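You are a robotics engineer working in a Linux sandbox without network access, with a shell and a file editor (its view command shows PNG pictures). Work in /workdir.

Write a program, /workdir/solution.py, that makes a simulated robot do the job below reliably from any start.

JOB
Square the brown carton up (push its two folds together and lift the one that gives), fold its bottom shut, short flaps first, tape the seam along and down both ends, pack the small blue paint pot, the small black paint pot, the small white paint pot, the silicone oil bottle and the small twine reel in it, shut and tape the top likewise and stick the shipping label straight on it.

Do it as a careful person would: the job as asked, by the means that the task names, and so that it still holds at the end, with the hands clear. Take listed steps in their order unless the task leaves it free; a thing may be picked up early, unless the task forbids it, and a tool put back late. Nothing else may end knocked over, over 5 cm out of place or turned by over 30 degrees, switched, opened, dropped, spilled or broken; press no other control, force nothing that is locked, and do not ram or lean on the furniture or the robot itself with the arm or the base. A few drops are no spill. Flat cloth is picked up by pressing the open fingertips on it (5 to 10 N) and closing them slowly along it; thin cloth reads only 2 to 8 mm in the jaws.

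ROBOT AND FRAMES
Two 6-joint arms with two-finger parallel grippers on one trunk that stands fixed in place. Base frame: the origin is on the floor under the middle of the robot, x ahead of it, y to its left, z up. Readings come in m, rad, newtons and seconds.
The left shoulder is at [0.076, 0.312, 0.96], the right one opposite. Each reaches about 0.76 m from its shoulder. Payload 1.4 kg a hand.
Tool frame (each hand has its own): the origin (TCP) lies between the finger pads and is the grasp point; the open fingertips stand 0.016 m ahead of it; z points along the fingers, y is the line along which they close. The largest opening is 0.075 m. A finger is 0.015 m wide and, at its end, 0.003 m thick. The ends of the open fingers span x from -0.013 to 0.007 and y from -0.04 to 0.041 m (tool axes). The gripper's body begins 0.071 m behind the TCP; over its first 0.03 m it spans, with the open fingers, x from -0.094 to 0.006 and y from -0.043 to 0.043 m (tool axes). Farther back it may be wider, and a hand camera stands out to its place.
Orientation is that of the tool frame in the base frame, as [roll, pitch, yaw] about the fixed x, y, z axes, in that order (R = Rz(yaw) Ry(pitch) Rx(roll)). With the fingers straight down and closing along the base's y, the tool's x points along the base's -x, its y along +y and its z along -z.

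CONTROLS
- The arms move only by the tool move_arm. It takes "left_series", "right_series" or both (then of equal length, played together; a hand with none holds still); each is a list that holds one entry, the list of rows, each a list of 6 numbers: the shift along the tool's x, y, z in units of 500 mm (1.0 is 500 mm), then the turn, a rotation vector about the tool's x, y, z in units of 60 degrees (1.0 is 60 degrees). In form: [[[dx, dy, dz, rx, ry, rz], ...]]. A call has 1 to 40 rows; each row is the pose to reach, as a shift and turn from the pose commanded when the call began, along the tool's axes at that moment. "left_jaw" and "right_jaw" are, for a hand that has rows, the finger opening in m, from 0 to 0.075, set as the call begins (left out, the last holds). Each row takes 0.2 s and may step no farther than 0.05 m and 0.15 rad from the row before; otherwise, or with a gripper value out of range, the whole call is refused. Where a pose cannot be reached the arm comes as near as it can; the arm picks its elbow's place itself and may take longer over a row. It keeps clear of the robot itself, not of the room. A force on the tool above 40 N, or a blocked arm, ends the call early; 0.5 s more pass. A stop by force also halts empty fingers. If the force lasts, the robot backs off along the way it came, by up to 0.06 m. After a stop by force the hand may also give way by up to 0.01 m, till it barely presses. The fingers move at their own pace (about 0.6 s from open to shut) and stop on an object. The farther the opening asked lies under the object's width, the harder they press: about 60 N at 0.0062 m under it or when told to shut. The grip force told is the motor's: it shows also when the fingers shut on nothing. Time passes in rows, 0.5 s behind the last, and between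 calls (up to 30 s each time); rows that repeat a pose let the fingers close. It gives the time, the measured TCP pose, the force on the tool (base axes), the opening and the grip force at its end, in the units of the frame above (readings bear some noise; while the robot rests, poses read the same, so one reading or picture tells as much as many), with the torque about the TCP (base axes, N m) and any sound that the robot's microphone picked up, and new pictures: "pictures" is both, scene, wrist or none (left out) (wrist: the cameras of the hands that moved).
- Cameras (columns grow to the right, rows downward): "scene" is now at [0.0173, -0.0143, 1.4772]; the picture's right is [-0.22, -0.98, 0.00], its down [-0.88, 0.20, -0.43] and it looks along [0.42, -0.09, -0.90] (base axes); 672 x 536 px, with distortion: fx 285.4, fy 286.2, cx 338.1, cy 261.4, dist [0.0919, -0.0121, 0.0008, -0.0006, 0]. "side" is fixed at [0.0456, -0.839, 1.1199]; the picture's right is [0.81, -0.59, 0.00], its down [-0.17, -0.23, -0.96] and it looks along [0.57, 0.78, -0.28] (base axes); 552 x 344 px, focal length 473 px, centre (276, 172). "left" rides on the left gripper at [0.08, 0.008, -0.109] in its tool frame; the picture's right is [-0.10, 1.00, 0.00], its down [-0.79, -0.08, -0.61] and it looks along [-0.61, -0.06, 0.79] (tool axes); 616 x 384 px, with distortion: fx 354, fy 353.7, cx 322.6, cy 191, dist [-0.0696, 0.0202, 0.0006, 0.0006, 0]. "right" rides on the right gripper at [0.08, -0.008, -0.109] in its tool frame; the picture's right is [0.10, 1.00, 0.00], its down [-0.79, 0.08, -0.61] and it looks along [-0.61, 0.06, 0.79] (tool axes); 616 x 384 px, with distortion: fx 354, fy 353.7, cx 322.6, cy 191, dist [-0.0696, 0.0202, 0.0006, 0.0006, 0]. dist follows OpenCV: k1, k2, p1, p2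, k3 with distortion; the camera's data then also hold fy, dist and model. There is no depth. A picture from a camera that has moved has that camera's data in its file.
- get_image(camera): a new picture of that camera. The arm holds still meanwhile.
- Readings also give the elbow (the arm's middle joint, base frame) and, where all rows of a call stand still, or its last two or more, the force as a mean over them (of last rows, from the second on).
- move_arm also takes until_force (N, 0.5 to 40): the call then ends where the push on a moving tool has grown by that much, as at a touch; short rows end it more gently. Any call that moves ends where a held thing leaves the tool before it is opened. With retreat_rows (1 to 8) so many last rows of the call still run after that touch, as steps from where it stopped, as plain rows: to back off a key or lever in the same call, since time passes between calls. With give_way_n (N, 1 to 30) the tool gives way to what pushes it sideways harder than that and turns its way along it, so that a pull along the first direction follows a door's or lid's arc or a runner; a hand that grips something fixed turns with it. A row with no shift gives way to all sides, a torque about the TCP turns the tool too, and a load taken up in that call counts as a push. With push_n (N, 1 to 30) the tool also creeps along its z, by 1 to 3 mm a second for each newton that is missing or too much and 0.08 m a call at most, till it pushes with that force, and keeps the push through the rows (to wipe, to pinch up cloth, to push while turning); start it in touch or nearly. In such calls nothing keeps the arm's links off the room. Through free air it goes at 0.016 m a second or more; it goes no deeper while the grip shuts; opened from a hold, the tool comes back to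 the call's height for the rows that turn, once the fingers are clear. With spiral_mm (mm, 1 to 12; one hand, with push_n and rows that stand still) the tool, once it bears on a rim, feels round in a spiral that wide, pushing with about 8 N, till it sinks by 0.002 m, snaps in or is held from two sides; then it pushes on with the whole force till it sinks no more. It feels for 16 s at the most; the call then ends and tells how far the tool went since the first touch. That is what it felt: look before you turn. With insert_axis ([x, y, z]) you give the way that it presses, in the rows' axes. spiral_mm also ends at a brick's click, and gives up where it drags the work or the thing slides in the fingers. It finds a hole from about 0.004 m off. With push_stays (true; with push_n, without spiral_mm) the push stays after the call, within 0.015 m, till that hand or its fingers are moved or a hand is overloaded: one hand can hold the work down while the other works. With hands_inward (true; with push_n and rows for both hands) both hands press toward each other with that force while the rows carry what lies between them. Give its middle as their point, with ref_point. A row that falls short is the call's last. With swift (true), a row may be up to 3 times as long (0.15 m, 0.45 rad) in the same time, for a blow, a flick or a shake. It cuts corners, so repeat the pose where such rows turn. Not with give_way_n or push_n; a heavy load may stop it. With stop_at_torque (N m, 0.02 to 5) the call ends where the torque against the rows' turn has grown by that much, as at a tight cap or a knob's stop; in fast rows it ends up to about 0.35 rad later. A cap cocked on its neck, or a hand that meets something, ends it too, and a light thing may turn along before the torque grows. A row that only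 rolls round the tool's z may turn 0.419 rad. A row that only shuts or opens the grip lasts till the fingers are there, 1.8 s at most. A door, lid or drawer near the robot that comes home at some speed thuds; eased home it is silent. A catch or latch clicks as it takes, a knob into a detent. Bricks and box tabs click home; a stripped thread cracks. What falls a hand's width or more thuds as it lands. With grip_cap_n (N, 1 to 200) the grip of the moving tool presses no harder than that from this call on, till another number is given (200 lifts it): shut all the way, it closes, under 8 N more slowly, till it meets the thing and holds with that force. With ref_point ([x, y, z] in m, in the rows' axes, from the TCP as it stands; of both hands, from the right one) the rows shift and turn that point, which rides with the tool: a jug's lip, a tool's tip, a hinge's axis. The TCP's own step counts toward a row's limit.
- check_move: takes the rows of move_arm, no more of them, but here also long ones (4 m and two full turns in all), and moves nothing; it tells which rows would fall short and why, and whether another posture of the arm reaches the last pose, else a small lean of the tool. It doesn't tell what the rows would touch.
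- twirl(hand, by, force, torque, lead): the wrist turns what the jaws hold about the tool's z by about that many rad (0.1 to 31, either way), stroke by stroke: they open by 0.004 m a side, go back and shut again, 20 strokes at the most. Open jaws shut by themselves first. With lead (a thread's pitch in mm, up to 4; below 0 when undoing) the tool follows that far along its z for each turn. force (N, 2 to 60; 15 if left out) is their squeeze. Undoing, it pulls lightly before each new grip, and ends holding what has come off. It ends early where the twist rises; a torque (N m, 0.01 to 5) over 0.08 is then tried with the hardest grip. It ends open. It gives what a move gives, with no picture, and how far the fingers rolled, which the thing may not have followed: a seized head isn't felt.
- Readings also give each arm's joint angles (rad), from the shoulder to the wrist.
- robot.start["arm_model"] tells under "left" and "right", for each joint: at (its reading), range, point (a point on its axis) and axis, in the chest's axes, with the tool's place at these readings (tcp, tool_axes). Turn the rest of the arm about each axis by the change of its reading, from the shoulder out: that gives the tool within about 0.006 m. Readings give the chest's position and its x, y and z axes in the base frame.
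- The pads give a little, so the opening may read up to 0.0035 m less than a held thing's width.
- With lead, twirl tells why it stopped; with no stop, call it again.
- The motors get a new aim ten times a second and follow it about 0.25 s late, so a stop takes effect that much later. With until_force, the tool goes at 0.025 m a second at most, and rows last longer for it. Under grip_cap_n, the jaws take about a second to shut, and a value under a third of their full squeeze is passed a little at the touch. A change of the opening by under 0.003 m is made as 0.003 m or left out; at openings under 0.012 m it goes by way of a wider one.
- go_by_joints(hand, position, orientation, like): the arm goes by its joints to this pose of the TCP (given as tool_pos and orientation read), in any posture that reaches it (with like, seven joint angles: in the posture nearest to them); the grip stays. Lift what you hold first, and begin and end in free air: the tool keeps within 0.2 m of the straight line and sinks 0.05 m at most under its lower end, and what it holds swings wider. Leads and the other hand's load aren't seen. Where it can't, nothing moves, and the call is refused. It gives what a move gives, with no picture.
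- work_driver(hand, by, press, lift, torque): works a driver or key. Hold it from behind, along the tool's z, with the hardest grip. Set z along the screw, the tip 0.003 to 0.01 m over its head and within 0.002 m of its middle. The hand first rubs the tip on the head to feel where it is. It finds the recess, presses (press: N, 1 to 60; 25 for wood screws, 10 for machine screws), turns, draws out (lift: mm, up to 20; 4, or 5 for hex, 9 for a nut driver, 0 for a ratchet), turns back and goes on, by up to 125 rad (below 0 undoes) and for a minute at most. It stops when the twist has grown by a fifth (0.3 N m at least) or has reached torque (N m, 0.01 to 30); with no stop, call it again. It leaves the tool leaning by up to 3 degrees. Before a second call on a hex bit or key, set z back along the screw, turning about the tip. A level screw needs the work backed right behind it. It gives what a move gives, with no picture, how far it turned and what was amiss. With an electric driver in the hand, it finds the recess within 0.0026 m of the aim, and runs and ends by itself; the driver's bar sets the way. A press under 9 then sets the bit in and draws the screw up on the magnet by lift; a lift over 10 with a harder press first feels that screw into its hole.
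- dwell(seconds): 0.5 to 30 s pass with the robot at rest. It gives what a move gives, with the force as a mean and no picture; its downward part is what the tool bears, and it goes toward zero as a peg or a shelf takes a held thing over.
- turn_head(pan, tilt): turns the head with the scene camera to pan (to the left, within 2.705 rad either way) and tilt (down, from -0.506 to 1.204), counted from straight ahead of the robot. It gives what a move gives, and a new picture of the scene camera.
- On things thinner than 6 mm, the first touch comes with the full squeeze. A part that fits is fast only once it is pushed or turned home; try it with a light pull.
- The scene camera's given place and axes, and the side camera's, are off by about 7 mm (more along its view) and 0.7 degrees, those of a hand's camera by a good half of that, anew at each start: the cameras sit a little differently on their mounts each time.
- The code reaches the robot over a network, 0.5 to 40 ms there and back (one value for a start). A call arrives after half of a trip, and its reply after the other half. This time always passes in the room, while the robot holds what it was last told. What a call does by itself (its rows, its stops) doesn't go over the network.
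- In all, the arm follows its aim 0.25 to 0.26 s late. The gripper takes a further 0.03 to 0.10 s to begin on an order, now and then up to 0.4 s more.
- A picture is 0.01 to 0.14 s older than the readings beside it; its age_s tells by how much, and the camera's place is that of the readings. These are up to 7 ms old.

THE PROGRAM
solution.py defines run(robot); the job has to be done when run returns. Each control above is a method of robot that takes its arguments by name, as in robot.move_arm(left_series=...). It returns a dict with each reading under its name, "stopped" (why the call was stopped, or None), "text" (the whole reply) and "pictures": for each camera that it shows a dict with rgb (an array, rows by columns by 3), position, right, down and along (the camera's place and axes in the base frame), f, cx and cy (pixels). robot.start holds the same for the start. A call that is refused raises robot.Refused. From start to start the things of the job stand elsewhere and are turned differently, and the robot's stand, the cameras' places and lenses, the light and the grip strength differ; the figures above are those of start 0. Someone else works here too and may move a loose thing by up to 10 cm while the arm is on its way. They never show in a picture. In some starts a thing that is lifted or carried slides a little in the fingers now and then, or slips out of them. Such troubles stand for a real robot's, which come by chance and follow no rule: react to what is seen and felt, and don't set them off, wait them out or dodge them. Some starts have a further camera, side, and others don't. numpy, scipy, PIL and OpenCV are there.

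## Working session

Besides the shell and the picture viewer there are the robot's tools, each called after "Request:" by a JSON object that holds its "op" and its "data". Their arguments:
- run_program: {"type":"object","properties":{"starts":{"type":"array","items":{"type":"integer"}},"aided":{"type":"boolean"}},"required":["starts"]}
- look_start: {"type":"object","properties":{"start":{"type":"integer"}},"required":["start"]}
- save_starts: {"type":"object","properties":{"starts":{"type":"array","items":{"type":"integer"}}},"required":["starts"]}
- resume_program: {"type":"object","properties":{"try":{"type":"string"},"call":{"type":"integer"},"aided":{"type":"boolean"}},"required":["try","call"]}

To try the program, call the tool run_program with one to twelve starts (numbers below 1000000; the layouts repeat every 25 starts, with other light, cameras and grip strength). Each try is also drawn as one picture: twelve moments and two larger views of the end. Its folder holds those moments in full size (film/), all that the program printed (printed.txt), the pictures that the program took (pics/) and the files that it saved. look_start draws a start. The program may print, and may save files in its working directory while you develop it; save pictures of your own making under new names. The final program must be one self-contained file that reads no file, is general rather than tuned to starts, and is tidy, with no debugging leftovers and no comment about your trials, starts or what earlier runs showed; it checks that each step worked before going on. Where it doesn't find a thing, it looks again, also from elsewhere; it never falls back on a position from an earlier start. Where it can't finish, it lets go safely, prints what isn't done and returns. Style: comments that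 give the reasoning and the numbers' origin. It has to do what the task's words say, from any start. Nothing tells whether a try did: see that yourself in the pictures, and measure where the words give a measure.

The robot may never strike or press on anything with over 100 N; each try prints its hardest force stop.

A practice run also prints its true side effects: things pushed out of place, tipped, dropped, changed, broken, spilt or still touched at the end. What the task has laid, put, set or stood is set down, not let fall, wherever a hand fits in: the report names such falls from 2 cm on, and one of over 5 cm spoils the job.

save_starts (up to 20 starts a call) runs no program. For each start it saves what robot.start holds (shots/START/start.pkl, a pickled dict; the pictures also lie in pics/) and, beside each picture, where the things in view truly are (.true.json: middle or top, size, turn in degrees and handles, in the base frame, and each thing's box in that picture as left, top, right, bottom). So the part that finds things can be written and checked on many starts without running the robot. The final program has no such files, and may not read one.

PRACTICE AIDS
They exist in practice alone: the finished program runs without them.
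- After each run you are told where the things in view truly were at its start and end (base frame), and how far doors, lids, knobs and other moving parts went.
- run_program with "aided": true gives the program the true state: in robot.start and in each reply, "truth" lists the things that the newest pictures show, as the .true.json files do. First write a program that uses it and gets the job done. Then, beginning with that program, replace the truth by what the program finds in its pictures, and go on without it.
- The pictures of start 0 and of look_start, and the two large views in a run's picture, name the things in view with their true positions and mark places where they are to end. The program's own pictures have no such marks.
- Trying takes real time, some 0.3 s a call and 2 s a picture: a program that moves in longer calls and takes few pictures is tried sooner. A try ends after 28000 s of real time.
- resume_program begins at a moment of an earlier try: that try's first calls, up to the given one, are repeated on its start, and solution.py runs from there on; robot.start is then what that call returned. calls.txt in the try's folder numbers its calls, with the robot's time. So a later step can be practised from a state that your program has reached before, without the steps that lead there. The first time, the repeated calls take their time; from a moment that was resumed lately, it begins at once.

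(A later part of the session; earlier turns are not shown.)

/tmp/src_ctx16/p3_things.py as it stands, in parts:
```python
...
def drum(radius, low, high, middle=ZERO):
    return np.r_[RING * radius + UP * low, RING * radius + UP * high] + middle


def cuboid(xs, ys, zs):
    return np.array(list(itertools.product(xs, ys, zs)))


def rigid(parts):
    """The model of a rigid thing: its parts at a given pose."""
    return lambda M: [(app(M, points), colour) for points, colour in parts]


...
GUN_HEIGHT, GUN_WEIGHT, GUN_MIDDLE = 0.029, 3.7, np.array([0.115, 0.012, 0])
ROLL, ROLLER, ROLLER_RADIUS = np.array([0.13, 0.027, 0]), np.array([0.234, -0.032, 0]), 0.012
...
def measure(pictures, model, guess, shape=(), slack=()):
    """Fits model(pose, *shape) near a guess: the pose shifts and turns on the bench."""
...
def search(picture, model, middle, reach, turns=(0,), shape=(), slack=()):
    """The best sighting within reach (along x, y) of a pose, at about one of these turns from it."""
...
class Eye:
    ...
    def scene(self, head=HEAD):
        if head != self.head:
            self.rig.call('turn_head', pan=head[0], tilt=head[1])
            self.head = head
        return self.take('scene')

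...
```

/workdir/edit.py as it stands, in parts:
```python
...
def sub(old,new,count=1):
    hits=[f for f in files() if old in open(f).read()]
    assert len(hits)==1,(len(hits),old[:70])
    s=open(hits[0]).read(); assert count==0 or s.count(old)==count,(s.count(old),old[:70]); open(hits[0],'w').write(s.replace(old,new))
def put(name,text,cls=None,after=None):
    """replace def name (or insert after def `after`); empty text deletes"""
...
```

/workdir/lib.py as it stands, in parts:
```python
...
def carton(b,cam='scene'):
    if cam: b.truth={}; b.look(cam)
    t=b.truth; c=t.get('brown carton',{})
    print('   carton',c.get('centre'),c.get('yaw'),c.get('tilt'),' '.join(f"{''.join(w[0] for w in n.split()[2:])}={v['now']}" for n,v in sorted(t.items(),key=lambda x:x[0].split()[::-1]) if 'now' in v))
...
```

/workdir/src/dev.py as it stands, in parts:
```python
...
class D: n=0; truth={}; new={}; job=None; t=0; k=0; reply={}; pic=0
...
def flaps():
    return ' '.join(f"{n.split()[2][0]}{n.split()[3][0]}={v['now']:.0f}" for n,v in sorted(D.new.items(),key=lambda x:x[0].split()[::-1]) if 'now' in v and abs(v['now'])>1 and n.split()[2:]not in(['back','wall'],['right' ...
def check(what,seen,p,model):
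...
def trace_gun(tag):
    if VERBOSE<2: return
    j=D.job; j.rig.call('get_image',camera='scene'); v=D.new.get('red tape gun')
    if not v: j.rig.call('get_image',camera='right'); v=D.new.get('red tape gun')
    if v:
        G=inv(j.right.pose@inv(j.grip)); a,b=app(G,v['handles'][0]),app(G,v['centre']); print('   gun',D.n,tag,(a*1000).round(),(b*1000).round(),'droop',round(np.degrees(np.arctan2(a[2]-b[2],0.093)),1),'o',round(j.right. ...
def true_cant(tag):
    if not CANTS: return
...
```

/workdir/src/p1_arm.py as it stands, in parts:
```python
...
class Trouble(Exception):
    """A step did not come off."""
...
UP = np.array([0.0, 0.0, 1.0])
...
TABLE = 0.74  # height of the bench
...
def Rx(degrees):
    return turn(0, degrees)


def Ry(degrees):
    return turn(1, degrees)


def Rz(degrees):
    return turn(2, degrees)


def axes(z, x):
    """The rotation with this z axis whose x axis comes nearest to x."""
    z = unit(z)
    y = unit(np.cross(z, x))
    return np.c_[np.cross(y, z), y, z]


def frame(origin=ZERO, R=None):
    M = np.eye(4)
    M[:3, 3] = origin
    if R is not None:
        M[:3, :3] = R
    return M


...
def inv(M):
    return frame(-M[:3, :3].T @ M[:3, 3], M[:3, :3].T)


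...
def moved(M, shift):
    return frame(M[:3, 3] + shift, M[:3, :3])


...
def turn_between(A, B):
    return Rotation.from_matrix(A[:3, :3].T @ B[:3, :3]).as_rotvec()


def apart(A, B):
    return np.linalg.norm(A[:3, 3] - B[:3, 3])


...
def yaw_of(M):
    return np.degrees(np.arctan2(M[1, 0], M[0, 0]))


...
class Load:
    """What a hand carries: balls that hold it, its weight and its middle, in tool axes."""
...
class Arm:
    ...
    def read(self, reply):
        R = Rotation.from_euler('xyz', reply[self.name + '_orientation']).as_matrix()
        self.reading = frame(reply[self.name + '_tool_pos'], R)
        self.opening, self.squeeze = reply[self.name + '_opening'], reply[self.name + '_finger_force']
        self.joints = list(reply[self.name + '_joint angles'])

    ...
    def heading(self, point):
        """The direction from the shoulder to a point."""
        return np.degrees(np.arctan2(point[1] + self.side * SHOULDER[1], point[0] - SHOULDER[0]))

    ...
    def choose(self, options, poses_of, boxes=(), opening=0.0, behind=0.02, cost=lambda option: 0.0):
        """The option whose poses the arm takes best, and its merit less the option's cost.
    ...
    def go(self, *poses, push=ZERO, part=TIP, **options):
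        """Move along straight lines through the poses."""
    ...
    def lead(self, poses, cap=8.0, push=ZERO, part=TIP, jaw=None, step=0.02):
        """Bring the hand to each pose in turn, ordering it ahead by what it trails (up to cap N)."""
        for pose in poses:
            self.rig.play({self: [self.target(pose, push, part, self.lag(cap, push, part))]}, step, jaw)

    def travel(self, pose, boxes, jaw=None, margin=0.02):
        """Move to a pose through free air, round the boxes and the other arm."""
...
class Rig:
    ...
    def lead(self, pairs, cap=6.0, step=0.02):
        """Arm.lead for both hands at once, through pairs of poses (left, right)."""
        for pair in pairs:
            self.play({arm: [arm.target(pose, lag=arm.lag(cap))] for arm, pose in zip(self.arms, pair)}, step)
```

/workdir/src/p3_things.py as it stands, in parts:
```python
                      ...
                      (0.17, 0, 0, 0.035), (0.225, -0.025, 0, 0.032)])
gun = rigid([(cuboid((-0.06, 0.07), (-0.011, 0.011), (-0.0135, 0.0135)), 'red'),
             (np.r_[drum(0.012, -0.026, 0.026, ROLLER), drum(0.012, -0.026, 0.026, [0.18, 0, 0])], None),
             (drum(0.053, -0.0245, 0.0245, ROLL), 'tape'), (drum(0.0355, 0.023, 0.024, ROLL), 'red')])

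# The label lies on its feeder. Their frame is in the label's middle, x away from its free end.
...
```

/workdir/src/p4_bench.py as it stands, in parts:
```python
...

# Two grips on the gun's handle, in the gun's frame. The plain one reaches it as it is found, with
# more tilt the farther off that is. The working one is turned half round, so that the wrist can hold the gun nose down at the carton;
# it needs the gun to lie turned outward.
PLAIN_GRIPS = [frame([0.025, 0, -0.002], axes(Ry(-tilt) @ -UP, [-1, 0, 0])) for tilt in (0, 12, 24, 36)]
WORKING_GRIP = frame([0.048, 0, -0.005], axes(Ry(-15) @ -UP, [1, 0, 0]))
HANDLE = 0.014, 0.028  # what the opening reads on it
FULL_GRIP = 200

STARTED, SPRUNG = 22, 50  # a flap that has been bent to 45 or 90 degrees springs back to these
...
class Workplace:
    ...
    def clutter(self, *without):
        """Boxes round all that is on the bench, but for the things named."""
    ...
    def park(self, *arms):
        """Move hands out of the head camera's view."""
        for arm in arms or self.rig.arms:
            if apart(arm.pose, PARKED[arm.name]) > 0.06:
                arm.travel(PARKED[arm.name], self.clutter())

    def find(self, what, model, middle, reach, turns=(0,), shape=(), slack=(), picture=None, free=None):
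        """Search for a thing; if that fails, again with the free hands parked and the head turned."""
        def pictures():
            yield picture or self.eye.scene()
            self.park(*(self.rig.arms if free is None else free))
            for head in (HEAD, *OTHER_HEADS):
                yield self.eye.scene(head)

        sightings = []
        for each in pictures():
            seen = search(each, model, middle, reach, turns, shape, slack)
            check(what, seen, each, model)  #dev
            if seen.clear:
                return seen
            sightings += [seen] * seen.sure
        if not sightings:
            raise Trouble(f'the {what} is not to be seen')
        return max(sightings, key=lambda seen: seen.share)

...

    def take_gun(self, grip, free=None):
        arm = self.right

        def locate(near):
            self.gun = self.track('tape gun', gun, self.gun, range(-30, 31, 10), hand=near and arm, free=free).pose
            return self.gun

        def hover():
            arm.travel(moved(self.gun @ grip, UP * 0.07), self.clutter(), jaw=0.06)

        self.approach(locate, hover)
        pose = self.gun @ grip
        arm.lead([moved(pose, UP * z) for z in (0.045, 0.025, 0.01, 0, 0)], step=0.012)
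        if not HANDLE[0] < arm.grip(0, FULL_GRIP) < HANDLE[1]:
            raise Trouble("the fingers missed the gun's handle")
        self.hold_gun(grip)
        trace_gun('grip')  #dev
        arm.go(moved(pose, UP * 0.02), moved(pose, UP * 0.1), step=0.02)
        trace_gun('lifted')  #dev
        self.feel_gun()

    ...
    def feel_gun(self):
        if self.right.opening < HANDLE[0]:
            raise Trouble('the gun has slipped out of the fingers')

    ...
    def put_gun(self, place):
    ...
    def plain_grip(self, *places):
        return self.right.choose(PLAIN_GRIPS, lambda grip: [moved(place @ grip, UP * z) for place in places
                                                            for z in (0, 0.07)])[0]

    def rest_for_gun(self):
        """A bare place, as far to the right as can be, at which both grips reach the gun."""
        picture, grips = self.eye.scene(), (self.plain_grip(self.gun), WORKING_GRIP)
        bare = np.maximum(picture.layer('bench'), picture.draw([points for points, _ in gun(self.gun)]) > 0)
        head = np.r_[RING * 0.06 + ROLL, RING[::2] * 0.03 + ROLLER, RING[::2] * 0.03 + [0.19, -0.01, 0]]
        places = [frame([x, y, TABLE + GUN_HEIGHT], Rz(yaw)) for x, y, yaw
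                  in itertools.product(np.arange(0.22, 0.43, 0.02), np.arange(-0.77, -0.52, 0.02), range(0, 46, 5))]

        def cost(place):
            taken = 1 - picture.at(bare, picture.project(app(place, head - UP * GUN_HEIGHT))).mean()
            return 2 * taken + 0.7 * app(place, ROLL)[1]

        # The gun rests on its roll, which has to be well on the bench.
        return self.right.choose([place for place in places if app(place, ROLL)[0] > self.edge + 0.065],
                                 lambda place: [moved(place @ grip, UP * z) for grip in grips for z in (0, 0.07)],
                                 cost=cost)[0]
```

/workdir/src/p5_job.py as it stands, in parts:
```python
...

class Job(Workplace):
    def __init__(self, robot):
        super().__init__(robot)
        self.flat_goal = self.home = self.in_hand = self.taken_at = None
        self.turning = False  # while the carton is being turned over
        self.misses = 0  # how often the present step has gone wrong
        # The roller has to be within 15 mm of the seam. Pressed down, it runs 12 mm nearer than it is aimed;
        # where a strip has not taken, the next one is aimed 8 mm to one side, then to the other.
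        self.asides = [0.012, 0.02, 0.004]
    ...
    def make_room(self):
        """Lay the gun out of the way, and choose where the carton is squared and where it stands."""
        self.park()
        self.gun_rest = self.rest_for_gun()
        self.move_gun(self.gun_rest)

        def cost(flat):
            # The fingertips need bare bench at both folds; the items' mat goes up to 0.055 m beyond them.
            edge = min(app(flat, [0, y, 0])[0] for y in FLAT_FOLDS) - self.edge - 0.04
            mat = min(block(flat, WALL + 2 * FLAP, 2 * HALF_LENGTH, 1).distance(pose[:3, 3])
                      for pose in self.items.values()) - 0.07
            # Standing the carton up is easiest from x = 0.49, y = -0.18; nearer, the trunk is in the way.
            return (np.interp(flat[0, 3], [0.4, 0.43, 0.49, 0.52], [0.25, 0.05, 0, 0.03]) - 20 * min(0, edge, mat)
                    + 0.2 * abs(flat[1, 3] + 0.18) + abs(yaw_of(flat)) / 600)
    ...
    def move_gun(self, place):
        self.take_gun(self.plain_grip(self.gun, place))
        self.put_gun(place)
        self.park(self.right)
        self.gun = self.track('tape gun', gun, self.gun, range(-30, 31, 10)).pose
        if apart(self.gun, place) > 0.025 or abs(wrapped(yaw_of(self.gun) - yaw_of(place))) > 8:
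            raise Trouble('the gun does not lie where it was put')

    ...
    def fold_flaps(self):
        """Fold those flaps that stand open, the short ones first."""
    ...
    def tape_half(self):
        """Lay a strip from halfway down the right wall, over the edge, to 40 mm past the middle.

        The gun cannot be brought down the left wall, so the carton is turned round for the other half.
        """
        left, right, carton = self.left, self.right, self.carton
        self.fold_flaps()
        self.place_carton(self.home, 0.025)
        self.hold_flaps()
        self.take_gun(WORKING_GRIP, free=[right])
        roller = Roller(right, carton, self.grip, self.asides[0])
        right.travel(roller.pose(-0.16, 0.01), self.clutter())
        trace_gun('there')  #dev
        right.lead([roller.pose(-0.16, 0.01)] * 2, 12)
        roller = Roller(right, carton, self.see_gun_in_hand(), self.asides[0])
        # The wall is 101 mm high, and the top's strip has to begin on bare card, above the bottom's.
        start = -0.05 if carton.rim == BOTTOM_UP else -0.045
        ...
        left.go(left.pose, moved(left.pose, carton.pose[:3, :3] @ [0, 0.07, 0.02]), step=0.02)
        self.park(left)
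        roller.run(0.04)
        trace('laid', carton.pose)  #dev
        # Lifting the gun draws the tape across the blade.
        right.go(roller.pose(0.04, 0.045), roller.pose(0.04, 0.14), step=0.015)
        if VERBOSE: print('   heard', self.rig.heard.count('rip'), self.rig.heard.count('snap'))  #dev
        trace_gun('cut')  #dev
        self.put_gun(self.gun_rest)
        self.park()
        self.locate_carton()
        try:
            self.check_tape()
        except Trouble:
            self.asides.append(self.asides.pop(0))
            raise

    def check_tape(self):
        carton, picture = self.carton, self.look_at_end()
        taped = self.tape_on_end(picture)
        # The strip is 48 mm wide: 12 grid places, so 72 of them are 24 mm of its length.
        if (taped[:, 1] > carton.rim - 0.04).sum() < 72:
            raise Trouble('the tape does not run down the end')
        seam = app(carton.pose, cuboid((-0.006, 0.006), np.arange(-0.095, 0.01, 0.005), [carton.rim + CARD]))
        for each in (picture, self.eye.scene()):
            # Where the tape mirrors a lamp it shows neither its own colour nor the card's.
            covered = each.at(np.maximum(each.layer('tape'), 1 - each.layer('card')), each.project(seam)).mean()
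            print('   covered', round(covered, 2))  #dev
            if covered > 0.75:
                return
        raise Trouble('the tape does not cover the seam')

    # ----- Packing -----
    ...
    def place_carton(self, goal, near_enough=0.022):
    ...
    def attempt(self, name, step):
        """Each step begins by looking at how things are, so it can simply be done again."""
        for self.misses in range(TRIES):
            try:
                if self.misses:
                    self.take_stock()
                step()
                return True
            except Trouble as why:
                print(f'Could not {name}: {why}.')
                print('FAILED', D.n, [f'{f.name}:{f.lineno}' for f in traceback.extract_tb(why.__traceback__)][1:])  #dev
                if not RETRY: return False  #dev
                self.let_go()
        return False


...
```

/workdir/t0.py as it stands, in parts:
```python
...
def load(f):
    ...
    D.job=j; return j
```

```bash
cd /workdir; cat src/p1_arm.py | sed -n 300,565p; cat /tmp/g1.py; cat edit.py; cat t0.py; cat build.py; cat s.sh g.sh
```

```text
        Q = start + dice.uniform(-0.2, 1.2, (300, 1)).clip(0, 1) * (goal - start)
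        Q += dice.normal(size=Q.shape) * dice.uniform(0.2, 1, (300, 1)) * spread / LEVERS.clip(0.3)
        Q = Q.clip(LOW + 0.08, HIGH - 0.08)
        Q = np.r_[ends, Q[free(Q)][:120]]
        lengths, checked = cdist(Q * LEVERS, Q * LEVERS) ** 1.3, set()
        for _ in range(400):
            cost, onward = dijkstra(lengths, indices=1, return_predecessors=True)
            if np.isinf(cost[0]):
                break
            way = [0]
            while way[-1] != 1:
                way.append(onward[way[-1]])
            for i, j in zip(way, way[1:]):
                if (i, j) not in checked and not open_between(Q[i], Q[j]):
                    lengths[i, j] = lengths[j, i] = 0
                    break
                checked.add((i, j))
            else:
                return list(Q[way[1:]])
    return None


class Arm:
    """One arm. Poses given to it and read from it are true ones, angles are the motors'."""

    def __init__(self, rig, name):
        self.rig, self.name, self.side = rig, name, 1 if name == 'right' else -1
        self.zero = np.zeros(6)  # true minus read joint angles, from the calibration
        self.load = Load()
        self.read(rig.robot.start)
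        self.sent = self.reading

    def read(self, reply):
        R = Rotation.from_euler('xyz', reply[self.name + '_orientation']).as_matrix()
        self.reading = frame(reply[self.name + '_tool_pos'], R)
        self.opening, self.squeeze = reply[self.name + '_opening'], reply[self.name + '_finger_force']
        self.joints = list(reply[self.name + '_joint angles'])

    @property
    def other(self):
        return self.rig.left if self.side > 0 else self.rig.right

    @property
    def ordered(self):
        return angles_for(self.side, self.sent)[0]

    @property
    def angles(self):
        """The motors' angles, less what the servos' pull bends the gears."""
        read = angles_for(self.side, self.reading)[0]
        return read - GEAR * SERVO * (self.ordered - read)

    @property
    def pose(self):
        return self.posture(self.angles).tools[0]

    def posture(self, angles):
        return Posture(self.side, angles + self.zero + Posture(self.side, angles + self.zero).sag())

    def solve(self, poses):
        true = angles_for(self.side, poses)
        return true - self.zero - Posture(self.side, true).sag()

    def heading(self, point):
        """The direction from the shoulder to a point."""
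        return np.degrees(np.arctan2(point[1] + self.side * SHOULDER[1], point[0] - SHOULDER[0]))

    def give(self, angles, push=ZERO, part=TIP):
        """How far the joints give under the load and when the part pushes with that force."""
        at = Posture(self.side, angles)
        return GIVE * (at.levers(part)[0] @ push + at.levers(self.load.middle)[0, :, 2] * self.load.weight)

    def target(self, pose, push=ZERO, part=TIP, lag=0.0):
        """The angles to order for a pose. Out of range the part keeps its place and the hand leans."""
        q = self.solve(pose)[0]
        ahead = lag + self.give(q.clip(LOW, HIGH), push, part)
        # An arm that trails its order by 0.1 m is taken for blocked.
        ahead *= min(1, 0.08 / (np.linalg.norm(ahead @ Posture(self.side, q).levers(ZERO)[0]) + 1e-6))
        low, high = LOW + 0.03 - ahead.clip(None, 0), HIGH - 0.03 - ahead.clip(0)
        if ((q < low) | (q > high)).any():
            def miss(angles):
                tool = self.posture(angles).tools[0]
                return np.r_[app(tool, part) - app(pose, part), 0.02 * turn_between(pose, tool)]

            best = least_squares(miss, q.clip(low + 0.01, high - 0.01), bounds=(low, high), gtol=1e-9)
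            if np.linalg.norm(best.fun) > 0.015:
                raise Trouble(f'the {self.name} hand cannot reach {pose[:3, 3].round(2)}')
            q = best.x
        return q + ahead

    def lag(self, cap, push=ZERO, part=TIP):
        """How far the joints trail the order, scaled down to what a force of cap newtons would do."""
        q = self.angles
        lag = self.ordered - q - self.give(q, push, part)
        force = np.linalg.lstsq(Posture(self.side, q).levers(TIP)[0] * GIVE[:, None], lag, rcond=None)[0]
        return lag * min(1.0, cap / (np.linalg.norm(force) + 1e-6))

    def balls(self, loaded=True):
        """Balls that hold the arm as it stands, and its load."""
        at = self.posture(self.angles)
        hand = np.r_[HAND_BALLS, self.load.balls] if loaded else HAND_BALLS
        return np.c_[np.r_[at.carry(hand[:, :3])[0], at.links[0]], np.r_[hand[:, 3], LINK_RADII]]

    def room(self, angles, boxes, opening=0.0, balls=None, behind=0.02):
        """For each row of angles the least distance from the boxes, the balls and the trunk.

        Only the parts of the fingers count whose z lies under behind.
        """
        at, hand = Posture(self.side, angles + self.zero), hand_points(opening)
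        hand = np.r_[np.c_[hand, np.zeros(len(hand))][hand[:, 2] < behind], self.load.balls]
        points = np.concatenate([at.carry(hand[:, :3]), at.links], 1)
        gaps = distance(points, boxes)
        if balls is not None:
            between = cdist(points.reshape(-1, 3), balls[:, :3]) - balls[:, 3]
            gaps = np.minimum(gaps, between.min(1).reshape(gaps.shape))
        # The last five balls lie on the upper arm and the elbow, which belong next to the trunk.
        gaps[:, :-5] = np.minimum(gaps[:, :-5], distance(points[:, :-5], TRUNK))
        return (gaps - np.r_[hand[:, 3], LINK_RADII]).min(1)

    def choose(self, options, poses_of, boxes=(), opening=0.0, behind=0.02, cost=lambda option: 0.0):
        """The option whose poses the arm takes best, and its merit less the option's cost.

        The merit is 0 with 0.12 rad to spare in the joints and 15 mm of room, and falls below that.
        """
        options = list(options)
        q = self.solve([poses_of(option) for option in options])
        joints = spare(q).reshape(len(options), -1).min(1)
        room = self.room(q.clip(LOW, HIGH), boxes, opening, behind=behind).reshape(len(options), -1).min(1)
        merits = 1.5 * (joints - 0.12).clip(None, 0) + 12 * (room - 0.015).clip(None, 0)
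        merits -= [cost(option) for option in options]
        self.chosen = joints[merits.argmax()], room[merits.argmax()]  #dev
        return options[merits.argmax()], merits.max()

    def go(self, *poses, push=ZERO, part=TIP, **options):
        """Move along straight lines through the poses."""
        last, way = self.pose, []
        for pose in poses:
            pieces = 1 + int(apart(last, pose) / 0.04)
            way += [self.target(blend(last, pose, (i + 1) / pieces), push, part) for i in range(pieces)]
            last = pose
        self.rig.play({self: way}, **options)

    def lead(self, poses, cap=8.0, push=ZERO, part=TIP, jaw=None, step=0.02):
        """Bring the hand to each pose in turn, ordering it ahead by what it trails (up to cap N)."""
        for pose in poses:
            self.rig.play({self: [self.target(pose, push, part, self.lag(cap, push, part))]}, step, jaw)

    def travel(self, pose, boxes, jaw=None, margin=0.02):
        """Move to a pose through free air, round the boxes and the other arm."""
        if not self.load.weight and self.squeeze > 5 and self.opening > 0.001:
            self.grip(0.06)  # they have caught something by mistake
        for _ in range(4):
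            if self.room(self.angles[None], boxes, self.opening)[0] < 0:
                self.go(moved(self.pose, UP * 0.03))
        opening, balls = max(self.opening, jaw or 0.0), self.other.balls()
        goal = self.target(pose)
        # Where only a narrow way is open, it is taken slowly.
        for margin, step in ((margin, 0.045), (0.005, 0.02)):
            way = find_route(self.angles.clip(LOW, HIGH), goal - self.give(goal),
                             lambda Q: self.room(Q, [BENCH, *boxes], opening, balls), margin)
            if way is not None:
                return self.rig.play({self: [q + self.give(q) for q in way]}, step, jaw)
            print('    NARROW', D.n, self.name)  #dev
        raise Trouble(f'the {self.name} arm finds no way to {pose[:3, 3].round(2)}')

    def grip(self, jaw, force=None):
        """Set the fingers and wait for them; a force caps this and all later grips."""
        cap = {} if force is None else {'grip_cap_n': force}
        self.rig.play({self: [self.ordered] * 4}, jaw=jaw, **cap)
        return self.opening


class Rig:
    """The robot: its two arms, and the calls that move them."""

    def __init__(self, robot):
        self.robot = robot
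        self.left, self.right = Arm(self, 'left'), Arm(self, 'right')
        self.arms = self.left, self.right
        self.heard = ''  #dev

    def call(self, control, **arguments):
        try:
            reply = getattr(self.robot, control)(**arguments)
        except self.robot.Refused as why:
            raise Trouble(f'{control} was refused: {why}') from why
        if 'left_tool_pos' in reply:
            for arm in self.arms:
                arm.read(reply)
        self.heard += str(reply.get('heard') or '')  #dev
        return reply

    def play(self, ways, step=0.03, jaw=None, patience=2, **options):
        """Move arms through equally many way points (angles), in rows of at most step metres."""
        rows = {arm: [arm.ordered] for arm in ways}
        for points in zip(*ways.values()):
            goals = {arm: q.clip(LOW + 0.005, HIGH - 0.005) for arm, q in zip(ways, points)}
            count = 1
            for arm, goal in goals.items():
                tools = Posture(arm.side, np.linspace(rows[arm][-1], goal, 11)).tools
                for A, B in zip(tools, tools[1:]):
                    # A row may turn 0.15 rad; short rows turn less in proportion.
                    turned = np.linalg.norm(turn_between(A, B)) / min(0.135, 6 * step)
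                    count = max(count, int(np.ceil(10 * max(apart(A, B) / step, turned))))
            for arm, goal in goals.items():
                rows[arm] += list(np.linspace(rows[arm][-1], goal, count + 1)[1:])
        idle = {arm: [arm.ordered] for arm in self.arms if arm not in ways}
        for first in range(1, len(rows[arm]), 40):
            stopped = self.send({arm: Q[first:first + 40] for arm, Q in rows.items()}, jaw, options)
            if not stopped:
                continue
            # Fingers that only brush past a flap count as having held it and lost it.
            brushed = 'left the tool' in stopped and not any(arm.load.weight for arm in ways)
            row = re.search(r'row (\d+)', stopped)
            if not row or not (brushed or 'short by' in stopped and patience):
                raise Trouble(f'a move ended early: {stopped}')
            if brushed and idle:
                self.play(idle)
            rest = {arm: Q[first + int(row[1]) - brushed:] for arm, Q in rows.items()}
            if rest[arm]:
                self.play(rest, step, jaw, patience - (not brushed), **options)
            return

    def send(self, rows, jaw, options):
        """One call of move_arm. Returns why it ended early, or None."""
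        arguments = dict(options)
        tools = {arm: [arm.sent, *Posture(arm.side, Q).tools] for arm, Q in rows.items()}
        for arm in rows:
            arguments[arm.name + '_series'] = [[
                np.r_[app(inv(arm.sent), M[:3, 3]) / 0.5, turn_between(arm.sent, M) / (np.pi / 3)].tolist()
                for M in tools[arm][1:]]]
            if jaw is not None:
                arguments[arm.name + '_jaw'] = float(jaw)
        reply = self.call('move_arm', **arguments)
        if reply['stopped']:
            # After a stop of either arm, the rows of both count from where the hands are.
            for arm in self.arms:
                arm.sent = arm.reading
            print('    STOP' if 'left the tool' not in reply['stopped'] else '    lost', D.n, [a.name for a in rows], reply['stopped'][:90] if 'left the tool' not in reply['stopped'] else '')  #dev
            return reply['stopped']
        short = {arm: re.search(r'row (\d+).*short by ([\d.]+) m and ([\d.]+) rad', str(text))
                 for arm in rows for key, text in reply.items() if key.startswith(arm.name + ' hand')}
        short = {arm: found for arm, found in short.items() if found}
        for arm in rows:
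            # A row that falls short is the call's last, for both arms.
            last = min([int(found[1]) for found in short.values()] + [len(rows[arm])])
            before, arm.sent = tools[arm][last - 1:last + 1]
            if arm in short:
                missing = max(float(short[arm][2]) / (apart(before, arm.sent) + 0.002),
                              float(short[arm][3]) / (np.linalg.norm(turn_between(before, arm.sent)) + 0.02))
                self.order_anew(arm, blend(arm.sent, before, min(1.5 * missing, 1)))
        return next((found[0] for found in short.values()), None)

    def order_anew(self, arm, tool):
        """The robot does not tell where it aims after a row fell short, so it is given a pose outright."""
        arm.sent = tool
        try:
            self.call('go_by_joints', hand=arm.name, position=tool[:3, 3].tolist(), like=arm.joints,
                      orientation=Rotation.from_matrix(tool[:3, :3]).as_euler('xyz').tolist())
        except Trouble as why:
            print(f'The {arm.name} arm may aim some millimetres off: {why}.')

    def lead(self, pairs, cap=6.0, step=0.02):
        """Arm.lead for both hands at once, through pairs of poses (left, right)."""
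        for pair in pairs:
            self.play({arm: [arm.target(pose, lag=arm.lag(cap))] for arm, pose in zip(self.arms, pair)}, step)
exec(open('t0.py').read())
import json,re,time
from PIL import Image
def pic(j,f):
    c=json.load(open(f[:-4]+'.json')); c['rgb']=np.array(Image.open(f).convert('RGB')); p=Picture(c); p.pose=p.told@twist(j.eye.errors['scene']); p.bench=j.eye.bench['scene']; return p
def last(r): return sorted(glob.glob(f'runs/{r}/pics/*_scene.png'),key=lambda f:int(re.search(r'(\d+)_\w+\.png',f)[1]))
if __name__=='__main__':
  PL=np.array([[0.04,-0.015,-0.028],[0.04,0.03,-0.028],[0.14,0.045,-0.028],[0.235,-0.022,-0.028],[0.23,-0.042,-0.028]])
  over=rigid([(cuboid((-0.06, 0.07), (-0.011, 0.011), (-0.0135, 0.0135)), 'red'),
             (np.r_[drum(0.012, -0.026, 0.026, ROLLER), drum(0.012, -0.026, 0.026, [0.18, 0, 0])], None),
             (drum(0.053, -0.0245, 0.0245, ROLL), 'tape'), (drum(0.0355, -0.024,-0.023, ROLL), 'red'),(PL,None)])
  ims=[]
  for r,ck,corners in (('123_start35','ck0532.pkl',[(165,143),(235,178),(75,228),(87,352),(113,352),(158,275)]),('123_start45','ck0349.pkl',[(250,117),(328,125),(233,217),(300,300),(340,315),(330,230)])):
    j=load(f'{r}/{ck}'); f=last(r)[-1]; p=pic(j,f); t=time.time()
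    s=search(p,over,frame([0.42,-0.66,TABLE+GUN_HEIGHT],Rx(180)),(0.16,0.16),range(0,360,20))
    print(r,s.pose[:3,3].round(3),round(yaw_of(s.pose)),round(s.share,2),round(s.score,2),s.doubt.round(4),round(time.time()-t,1))
    c=json.load(open(f[:-4]+'.json')); P=np.array([0.34,-0.64,0.77] if '35' in r else [0.33,-0.62,0.77])
    d=P-np.array(c['position']); z=d@c['along']; u=c['cx']+c['f']*(d@c['right'])/z; v=c['cy']+c['f']*(d@c['down'])/z; k=300/(c['f']*0.2/z)
    px=(np.array(corners,float)-300)/k+[u,v]; K=np.array([[c['f'],0,c['cx']],[0,c.get('fy',c['f']),c['cy']],[0,0,1]])
    n=cv2.undistortPoints(px[:,None],K,np.array(c['dist'],float))[:,0]; ray=np.c_[n,np.ones(len(n))]@p.pose[:3,:3].T
    W=p.pose[:3,3]+ray*((TABLE+GUN_HEIGHT+0.026-p.pose[2,3])/ray[:,2:]); print((app(inv(s.pose),W)*1000).round())
    im=cv2.resize(p.rgb[...,::-1].copy(),None,fx=5,fy=5)
    for pts,col in over(s.pose): cv2.polylines(im,[cv2.convexHull(((p.project(pts)+0.5)*5).astype(np.int32))],True,(0,255,0) if col else (255,0,255))
    q=(p.project(app(s.pose,GUN_MIDDLE))*5).astype(int); ims.append(im[q[1]-250:q[1]+250,q[0]-250:q[0]+250])
  cv2.imwrite('v/m.png',np.hstack(ims))
"""helpers for editing the sources"""
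import re,glob
def files(): return sorted(glob.glob('/workdir/src/*.py'))
def sub(old,new,count=1):
    hits=[f for f in files() if old in open(f).read()]
    assert len(hits)==1,(len(hits),old[:70])
    s=open(hits[0]).read(); assert count==0 or s.count(old)==count,(s.count(old),old[:70]); open(hits[0],'w').write(s.replace(old,new))
def put(name,text,cls=None,after=None):
    """replace def name (or insert after def `after`); empty text deletes"""
    hits=[]; text=text.lstrip("\n")
    for f in files():
        if f.endswith('dev.py'): continue
        s=open(f).read(); a=s.find(f'class {cls}') if cls else 0
        if a<0: continue
        ind='    ' if (text.startswith(' ') or cls or not text) else ''
        m=re.compile(rf'^(?:{ind}@\w+\n)?{ind}def {after or name}\(',re.M).search(s,a)
        if m:
            e=re.compile(rf'\n\n+(?= {{0,{len(ind)}}}[^ \n])|\n*\Z').search(s,m.end()); hits.append((f,s,m.start(),e))
    assert len(hits)==1,(name,len(hits))
    f,s,a,e=hits[0]; text=text.strip('\n'); gap='\n\n' if text.startswith(' ') else '\n\n\n'
    if after: s=s[:e.start()]+gap+text+s[e.start():]
    elif text: s=s[:a]+text+s[e.start():]
    else: s=s[:a]+s[e.end():]
    open(f,'w').write(s)
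import sys,pickle,numpy as np,glob
S={'__name__':'sol'}; exec(compile(open('/workdir/solution.py').read(),'solution.py','exec'),S); globals().update({k:v for k,v in S.items() if k[0]!='_'}); unpack_=S['unpack_']
class Fake:
    class Refused(Exception): pass
    start=pickle.load(open('/workdir/shots/0/start.pkl','rb'))
def load(f):
    j=Job(Fake); c=pickle.load(open(glob.glob('/workdir/runs/'+f)[0],'rb'))
    for o,s in zip(parts_(j),c['state']): o.__dict__.update(unpack_(s))
    D.job=j; return j
"""build.py final | build.py [VERBOSE=1] [STOP='name'] [RETRY=1] [KEEP=1]"""
import sys,glob,re
text='\n'.join(re.sub(r'^from p\d\w+ import \*  #dev\n','',open(f).read()) for f in sorted(glob.glob('/workdir/src/p[0-9]*.py')))
if sys.argv[1:]==['final']: text=''.join(l for l in text.splitlines(True) if not l.rstrip().endswith('#dev'))
else: text+='\nVERBOSE=0; STOP=None; RETRY=0; KEEP=0; CANTS=0\n'+'\n'.join(sys.argv[1:])+'\n'+open('/workdir/src/dev.py').read()
open('/workdir/solution.py','w').write(text); compile(text,'solution.py','exec'); print(len(text.splitlines()),'lines')
#!/bin/bash
# summary of the last n runs
for R in $(ls -d runs/* | tail -${1:-4}); do echo "# $R $(grep '^==' $R/out.txt | tail -1 | cut -c1-70)"; grep "Could not\|FAILED\|While\|GAVE\|Error\|STOP\|heard.*\(thud\|clat\|crack\)\|^   label\|SHORT\|File" $R/out.txt | cut -c1-${W:-170} | head -${N:-14}; done
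#!/bin/bash
# g.sh run from to : log between call numbers
awk -v a=$2 -v b=$3 '{n=($1=="=="||$1=="ck"||$1=="FAILED")?$2:$1; if(n~/^[0-9]+$/) c=n+0; if(c>=a&&c<=b) print}' runs/$1*/out.txt | grep -v "^ *ck \|${X:-zzzz}" | sed 's/np.float64//g; s/\([0-9]\)\.\([] ]\)/\1\2/g; s/  */ /g; s/\[ /[/g; s/ \]/]/g; s/see carton/C/' | cut -c1-${W:-200}
```

```bash
cd /workdir; cp -r src /tmp/src_ctx20; cat > /tmp/e.py <<'EOF'
from edit import *
sub('''gun = rigid([(cuboid((-0.06, 0.07), (-0.011, 0.011), (-0.0135, 0.0135)), 'red'),
             (np.r_[drum(0.012, -0.026, 0.026, ROLLER), drum(0.012, -0.026, 0.026, [0.18, 0, 0])], None),
             (drum(0.053, -0.0245, 0.0245, ROLL), 'tape'), (drum(0.0355, 0.023, 0.024, ROLL), 'red')])
''','''GUN_PARTS = [(cuboid((-0.06, 0.07), (-0.011, 0.011), (-0.0135, 0.0135)), 'red'),
             (np.r_[drum(0.012, -0.026, 0.026, ROLLER), drum(0.012, -0.026, 0.026, [0.18, 0, 0])], None),
             (drum(0.053, -0.0245, 0.0245, ROLL), 'tape')]
GUN_PLATE = np.c_[[0.057, 0.057, 0.156, 0.235, 0.226, 0.155], [-0.015, 0.04, 0.041, -0.025, -0.04, -0.025],
                  np.full(6, -0.028)]
OVER = frame(R=Rx(180))


def gun(M):
    """On its proper side it shows the roll's hub; on the other one a steel plate covers half of that."""
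    if M[2, 2] > -0.5:
        return rigid([*GUN_PARTS, (drum(0.0355, 0.023, 0.024, ROLL), 'red')])(M)
    return rigid([*GUN_PARTS, (drum(0.0355, -0.024, -0.023, ROLL), 'red'), (GUN_PLATE, None)])(M)

''')
sub('''            seen = search(each, model, middle, reach, turns, shape, slack)
''','''            seen = max((search(each, model, pose, reach, turns, shape, slack)
                        for pose in np.reshape(middle, (-1, 4, 4))), key=lambda seen: seen.merit)
''')
sub('''        """Search for a thing; if that fails, again with the free hands parked and the head turned."""''',
'''        """Search round one or more poses; if that fails, again with the free hands parked and the head turned."""''')
sub('''# Two grips on the gun's handle, in the gun's frame. The plain one reaches it as it is found, with
# more tilt the farther off that is. The working one is turned half round, so that the wrist can hold the gun nose down at the carton;
# it needs the gun to lie turned outward.
PLAIN_GRIPS = [frame([0.025, 0, -0.002], axes(Ry(-tilt) @ -UP, [-1, 0, 0])) for tilt in (0, 12, 24, 36)]
WORKING_GRIP = frame([0.048, 0, -0.005], axes(Ry(-15) @ -UP, [1, 0, 0]))
''','''
def handle_grip(side, tilt, along=0.025, up=-0.002):
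    """A tool pose in the gun's frame. The fingers lean toward the nose; with side 1 the camera is on that side."""
    return frame([along, 0, up], axes(Ry(-tilt) @ -UP, [side, 0, 0]))


# The plain grips reach the gun as it is found, with more tilt the farther off that is. The working
# grip is turned half round, so that the wrist can hold the gun nose down at the carton; it needs the
# gun to lie turned outward. A gun that has fallen may need one of the other turned grips.
PLAIN_GRIPS = [handle_grip(-1, tilt) for tilt in (0, 12, 24, 36)]
TURNED_GRIPS = [handle_grip(1, tilt) for tilt in (0, 12, -12, -24)]
WORKING_GRIP = handle_grip(1, 15, 0.048, -0.005)
''')
sub('''    def take_gun(self, grip, free=None):
''','''    def locate_gun(self):
        """If it has fallen, it lies anywhere on the right of the bench, and on either of its sides."""
        seen, middle = measure([self.eye.scene()], gun, self.gun), frame([0.42, -0.58, TABLE + GUN_HEIGHT])
        if not (seen.clear and seen.share > 0.7):
            seen = self.find('tape gun', gun, [middle, middle @ OVER], (0.2, 0.28), range(0, 360, 20))
        check('tape gun', seen, seen.pictures[0], gun)  #dev
        self.gun = seen.pose

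    def take_gun(self, grip, free=None, force=FULL_GRIP):
''')
sub('''        if not HANDLE[0] < arm.grip(0, FULL_GRIP) < HANDLE[1]:''','''        if not HANDLE[0] < arm.grip(0, force) < HANDLE[1]:''')
put('plain_grip','',cls='Workplace')
sub('''        picture, grips = self.eye.scene(), (self.plain_grip(self.gun), WORKING_GRIP)
''','''        plain = self.right.choose(PLAIN_GRIPS, lambda grip: [moved(self.gun_home @ grip, UP * z) for z in (0, 0.07)])[0]
        picture, grips = self.eye.scene(), (plain, WORKING_GRIP)
''')
sub('''        self.park()
        self.gun_rest = self.rest_for_gun()
''','''        self.park()
        if self.gun_rest is None:
            self.gun_rest = self.rest_for_gun()
''')
put('move_gun','''
    def carry_gun(self, place):
        """One move toward a place; where the wrist cannot turn the gun that far, it is laid down part turned."""
        over = OVER if self.gun[2, 2] < 0 else frame()
        goals = [place] + [self.gun_home @ frame(ROLL, Rz(by)) @ frame(-ROLL) for by in range(-120, 121, 30)]
        grip, goal = self.right.choose(
            itertools.product(PLAIN_GRIPS + TURNED_GRIPS, goals),
            lambda way: [moved(at @ way[0], UP * z) for at in (self.gun @ over, way[1]) for z in (0, 0.07)],
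            cost=lambda way: apart(way[1], place) + np.linalg.norm(turn_between(way[1], place)) / 10)[0]
        print('   carry', np.round(grip[0, [0, 2]], 2), goal[:2, 3], round(yaw_of(goal)), np.round(self.right.chosen, 2))  #dev
        self.take_gun(over @ grip)
        self.put_gun(goal @ over)

    def turn_gun_over(self):
        """Hang the gun by its handle's end, so loosely that it swivels, and lay it down the other way.

        Returns False if the hand cannot do that where the gun lies.
        """
        arm, start, end = self.right, self.gun @ OVER, -0.038

        def way_up(side, tilt, back, by):
            # It is 0.284 m from there to the nose, which drags over the bench.
            hanging = moved(start @ frame([0.15, 0, 0], Rz(by)) @ handle_grip(side, 40, 0, 0.26),
                            Rz(arm.heading(start[:3, 3])) @ [-back, 0, 0])
            return [start @ handle_grip(side, tilt, end), start @ handle_grip(side, tilt, end, 0.1), hanging]

        def way_down(side, place, tilt):
            return [place @ handle_grip(side, lean, end + ahead, up)
                    for lean, ahead, up in ((40, 0.1, 0.25), (40, 0.02, 0.11), (tilt, 0, 0.04), (tilt, 0, 0))]

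        up, merit = arm.choose(itertools.product((-1, 1), (0, 12, 24, -12, -24), (0, 0.05, 0.1), range(-40, 41, 20)),
                               lambda way: way_up(*way), cost=lambda way: abs(way[1]) / 1000 + way[2] / 2 + abs(way[3]) / 1000)
        print('   up', up, round(merit, 2), np.round(arm.chosen, 2))  #dev
        if merit < -0.25:
            return False
        places = [self.gun_home @ frame(ROLL, Rz(by)) @ frame(-ROLL) for by in range(-30, 91, 15)]
        down = arm.choose(itertools.product([-up[0]], places, (12, 24)), lambda way: way_down(*way), self.clutter('gun', 'handle'),
                          cost=lambda way: apart(way[1], self.gun_home) / 2)[0]
        print('   down', down[1][:2, 3], round(yaw_of(down[1])), down[2], np.round(arm.chosen, 2))  #dev
        if not hasattr(arm.rig.robot, 'move_arm'): return way_up(*up), way_down(*down)  #dev
        self.take_gun(inv(self.gun) @ way_up(*up)[0], force=LOOSE)
        arm.load = Load(weight=GUN_WEIGHT)
        arm.go(way_up(*up)[-1], step=0.015)
        trace_gun('hanging')  #dev
        # Held fast, it swings through with the hand, till its nose points down at the other side.
        arm.grip(0, FULL_GRIP)
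        arm.travel(way_down(*down)[0], self.clutter())
        trace_gun('swung')  #dev
        self.feel_gun()
        arm.go(way_down(*down)[1], step=0.015)
        trace_gun('touched')  #dev
        arm.grip(0, LOOSE)
        arm.load, self.grip, self.gun = Load(), None, down[1]
        arm.lead(way_down(*down)[2:], step=0.012)
        trace_gun('down')  #dev
        arm.grip(0.06)
        arm.go(moved(arm.pose, UP * 0.09))
        return True

    def move_gun(self, place):
        for moves in itertools.count():
            self.park()
            self.locate_gun()
            if apart(self.gun, place) < 0.025 and np.linalg.norm(turn_between(self.gun, place)) < np.radians(8):
                return
            if moves == 5:
                raise Trouble('the gun does not get to its place')
            if self.gun[2, 2] > 0 or not self.turn_gun_over():
                self.carry_gun(place)
''',cls='Job')
sub('''FULL_GRIP = 200
''','''FULL_GRIP, LOOSE = 200, 10
''')
sub('''        self.fold_flaps()
        self.place_carton(self.home, 0.025)
''','''        if self.misses:
            self.move_gun(self.gun_rest)
            if carton.flaps.min() > 70 and not self.tape_fault():
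                return
        self.fold_flaps()
        self.place_carton(self.home, 0.025)
''')
sub('''        try:
            self.check_tape()
        except Trouble:
            self.asides.append(self.asides.pop(0))
            raise

    def check_tape(self):
''','''        fault = self.tape_fault()
        if fault:
            self.asides.append(self.asides.pop(0))
            raise Trouble(fault)

    def tape_fault(self):
        """What is amiss with the strip on the right half, or None."""
''')
sub('''            raise Trouble('the tape does not run down the end')''','''            return 'the tape does not run down the end\'''')
sub('''                return
        raise Trouble('the tape does not cover the seam')''','''                return None
        return 'the tape does not cover the seam\'''')
sub('''                    self.put_gun(self.gun_rest)
                arm.load, self.grip = Load(), None''','''                    self.put_gun(self.gun)
                arm.load, self.grip = Load(), None''')
sub('''    if v:
        G=inv(j.right.pose@inv(j.grip)); a,b''','''    if v and tag in('hanging','swung','touched','down'):
        d=j.right.pose[:3,:3].T@(np.array(v['centre'])-v['handles'][0]); print('   gun',D.n,tag,v['handles'][0],v['centre'],'r',round(np.degrees(np.arctan2(d[0],d[2]))),'tcp',j.right.pose[:3,3],'o',round(j.right.opening*1000,1),'N',j.right.squeeze)
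    elif v:
        G=inv(j.right.pose@inv(j.grip)); a,b''')
EOF
PYTHONPATH=. python /tmp/e.py && python build.py VERBOSE=2 RETRY=1 && cat > /tmp/g2.py <<'EOF'
exec(open('t0.py').read())
for ck in ('123_start35/ck0532.pkl','123_start45/ck0349.pkl'):
    j=load(ck); print('home',j.gun_home[:2,3],yaw_of(j.gun_home),'rest',j.gun_rest[:2,3],yaw_of(j.gun_rest),'edge',j.edge)
    j.take_gun=lambda *a,**k:None; j.put_gun=lambda p:setattr(j,'gun',p)
    for x,y,h in ((0.439,-0.712,97),(0.454,-0.768,123),(0.35,-0.6,80),(0.4,-0.5,-90),(0.5,-0.6,180),(0.35,-0.55,0)):
        j.gun=frame([x,y,TABLE+GUN_HEIGHT],Rz(h))@OVER; print(x,y,h)
        for k in range(4):
            if j.turn_gun_over(): break
            j.carry_gun(j.gun_rest)
EOF
python /tmp/g2.py
```

```text
2728 lines
home [ 0.364 -0.477] 1.3207942409475006 rest [ 0.22 -0.77] 14.999999999999998 edge 0.2330000000000001
0.439 -0.712 97
   up (1, 0, 0.1, -40) -0.6 [-0.22  0.13]
   carry [ 0.91 -0.41] [ 0.22 -0.77] 15 [0.09 0.11]
   up (-1, 0, 0, -40) -0.04 [0.13 0.1 ]
   down [ 0.396 -0.538] 31 12 [0.26 0.12]
0.454 -0.768 123
   up (1, 0, 0, -40) -1.41 [-0.79  0.11]
   carry [0.98 0.21] [ 0.22 -0.77] 15 [-0.22  0.1 ]
   up (-1, 0, 0, -40) -0.04 [0.13 0.1 ]
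   down [ 0.396 -0.538] 31 12 [0.26 0.12]
0.35 -0.6 80
   up (1, 0, 0, -40) -0.04 [0.25 0.11]
   down [ 0.364 -0.477] 1 12 [0.74 0.1 ]
0.4 -0.5 -90
   up (-1, 0, 0, 0) 0.0 [0.4  0.14]
   down [ 0.396 -0.538] 31 12 [0.26 0.12]
0.5 -0.6 180
   up (1, 0, 0.1, 40) -0.6 [-0.22  0.15]
   carry [ 0.98 -0.21] [ 0.22 -0.77] 15 [0.2 0.1]
   up (-1, 0, 0, -40) -0.04 [0.13 0.1 ]
   down [ 0.396 -0.538] 31 12 [0.26 0.12]
0.35 -0.55 0
   up (-1, 0, 0, 0) 0.0 [0.5  0.13]
   down [ 0.396 -0.538] 31 12 [0.26 0.12]
home [ 0.372 -0.617] -5.605801334340749 rest [ 0.22 -0.73] 0.0 edge 0.2420000000000001
0.439 -0.712 97
   up (1, 0, 0.1, -40) -0.59 [-0.21  0.13]
   carry [ 0.91 -0.41] [ 0.22 -0.73] 0 [0.02 0.11]
   up (-1, 0, 0, -20) -0.02 [0.26 0.1 ]
   down [ 0.38  -0.651] 9 12 [-0.02  0.11]
0.454 -0.768 123
   up (1, 0, 0, -40) -1.48 [-0.84  0.11]
   carry [1. 0.] [ 0.22 -0.73] 0 [-0.21  0.1 ]
   up (-1, 0, 0, -20) -0.02 [0.26 0.1 ]
   down [ 0.38  -0.651] 9 12 [-0.02  0.11]
0.35 -0.6 80
   up (1, 0, 0, -40) -0.04 [0.21 0.11]
   down [ 0.372 -0.617] -6 12 [0.52 0.12]
0.4 -0.5 -90
   up (-1, 0, 0, 0) 0.0 [0.36 0.14]
   down [ 0.38  -0.651] 9 12 [-0.02  0.11]
0.5 -0.6 180
   up (1, 0, 0.1, 40) -0.59 [-0.21  0.15]
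   carry [ 0.98 -0.21] [ 0.22 -0.73] 0 [0.12 0.1 ]
   up (-1, 0, 0, -20) -0.02 [0.26 0.1 ]
   down [ 0.38  -0.651] 9 12 [-0.02  0.11]
0.35 -0.55 0
   up (-1, 0, 0, 0) 0.0 [0.45 0.13]
   down [ 0.38  -0.651] 9 12 [-0.02  0.11]
```

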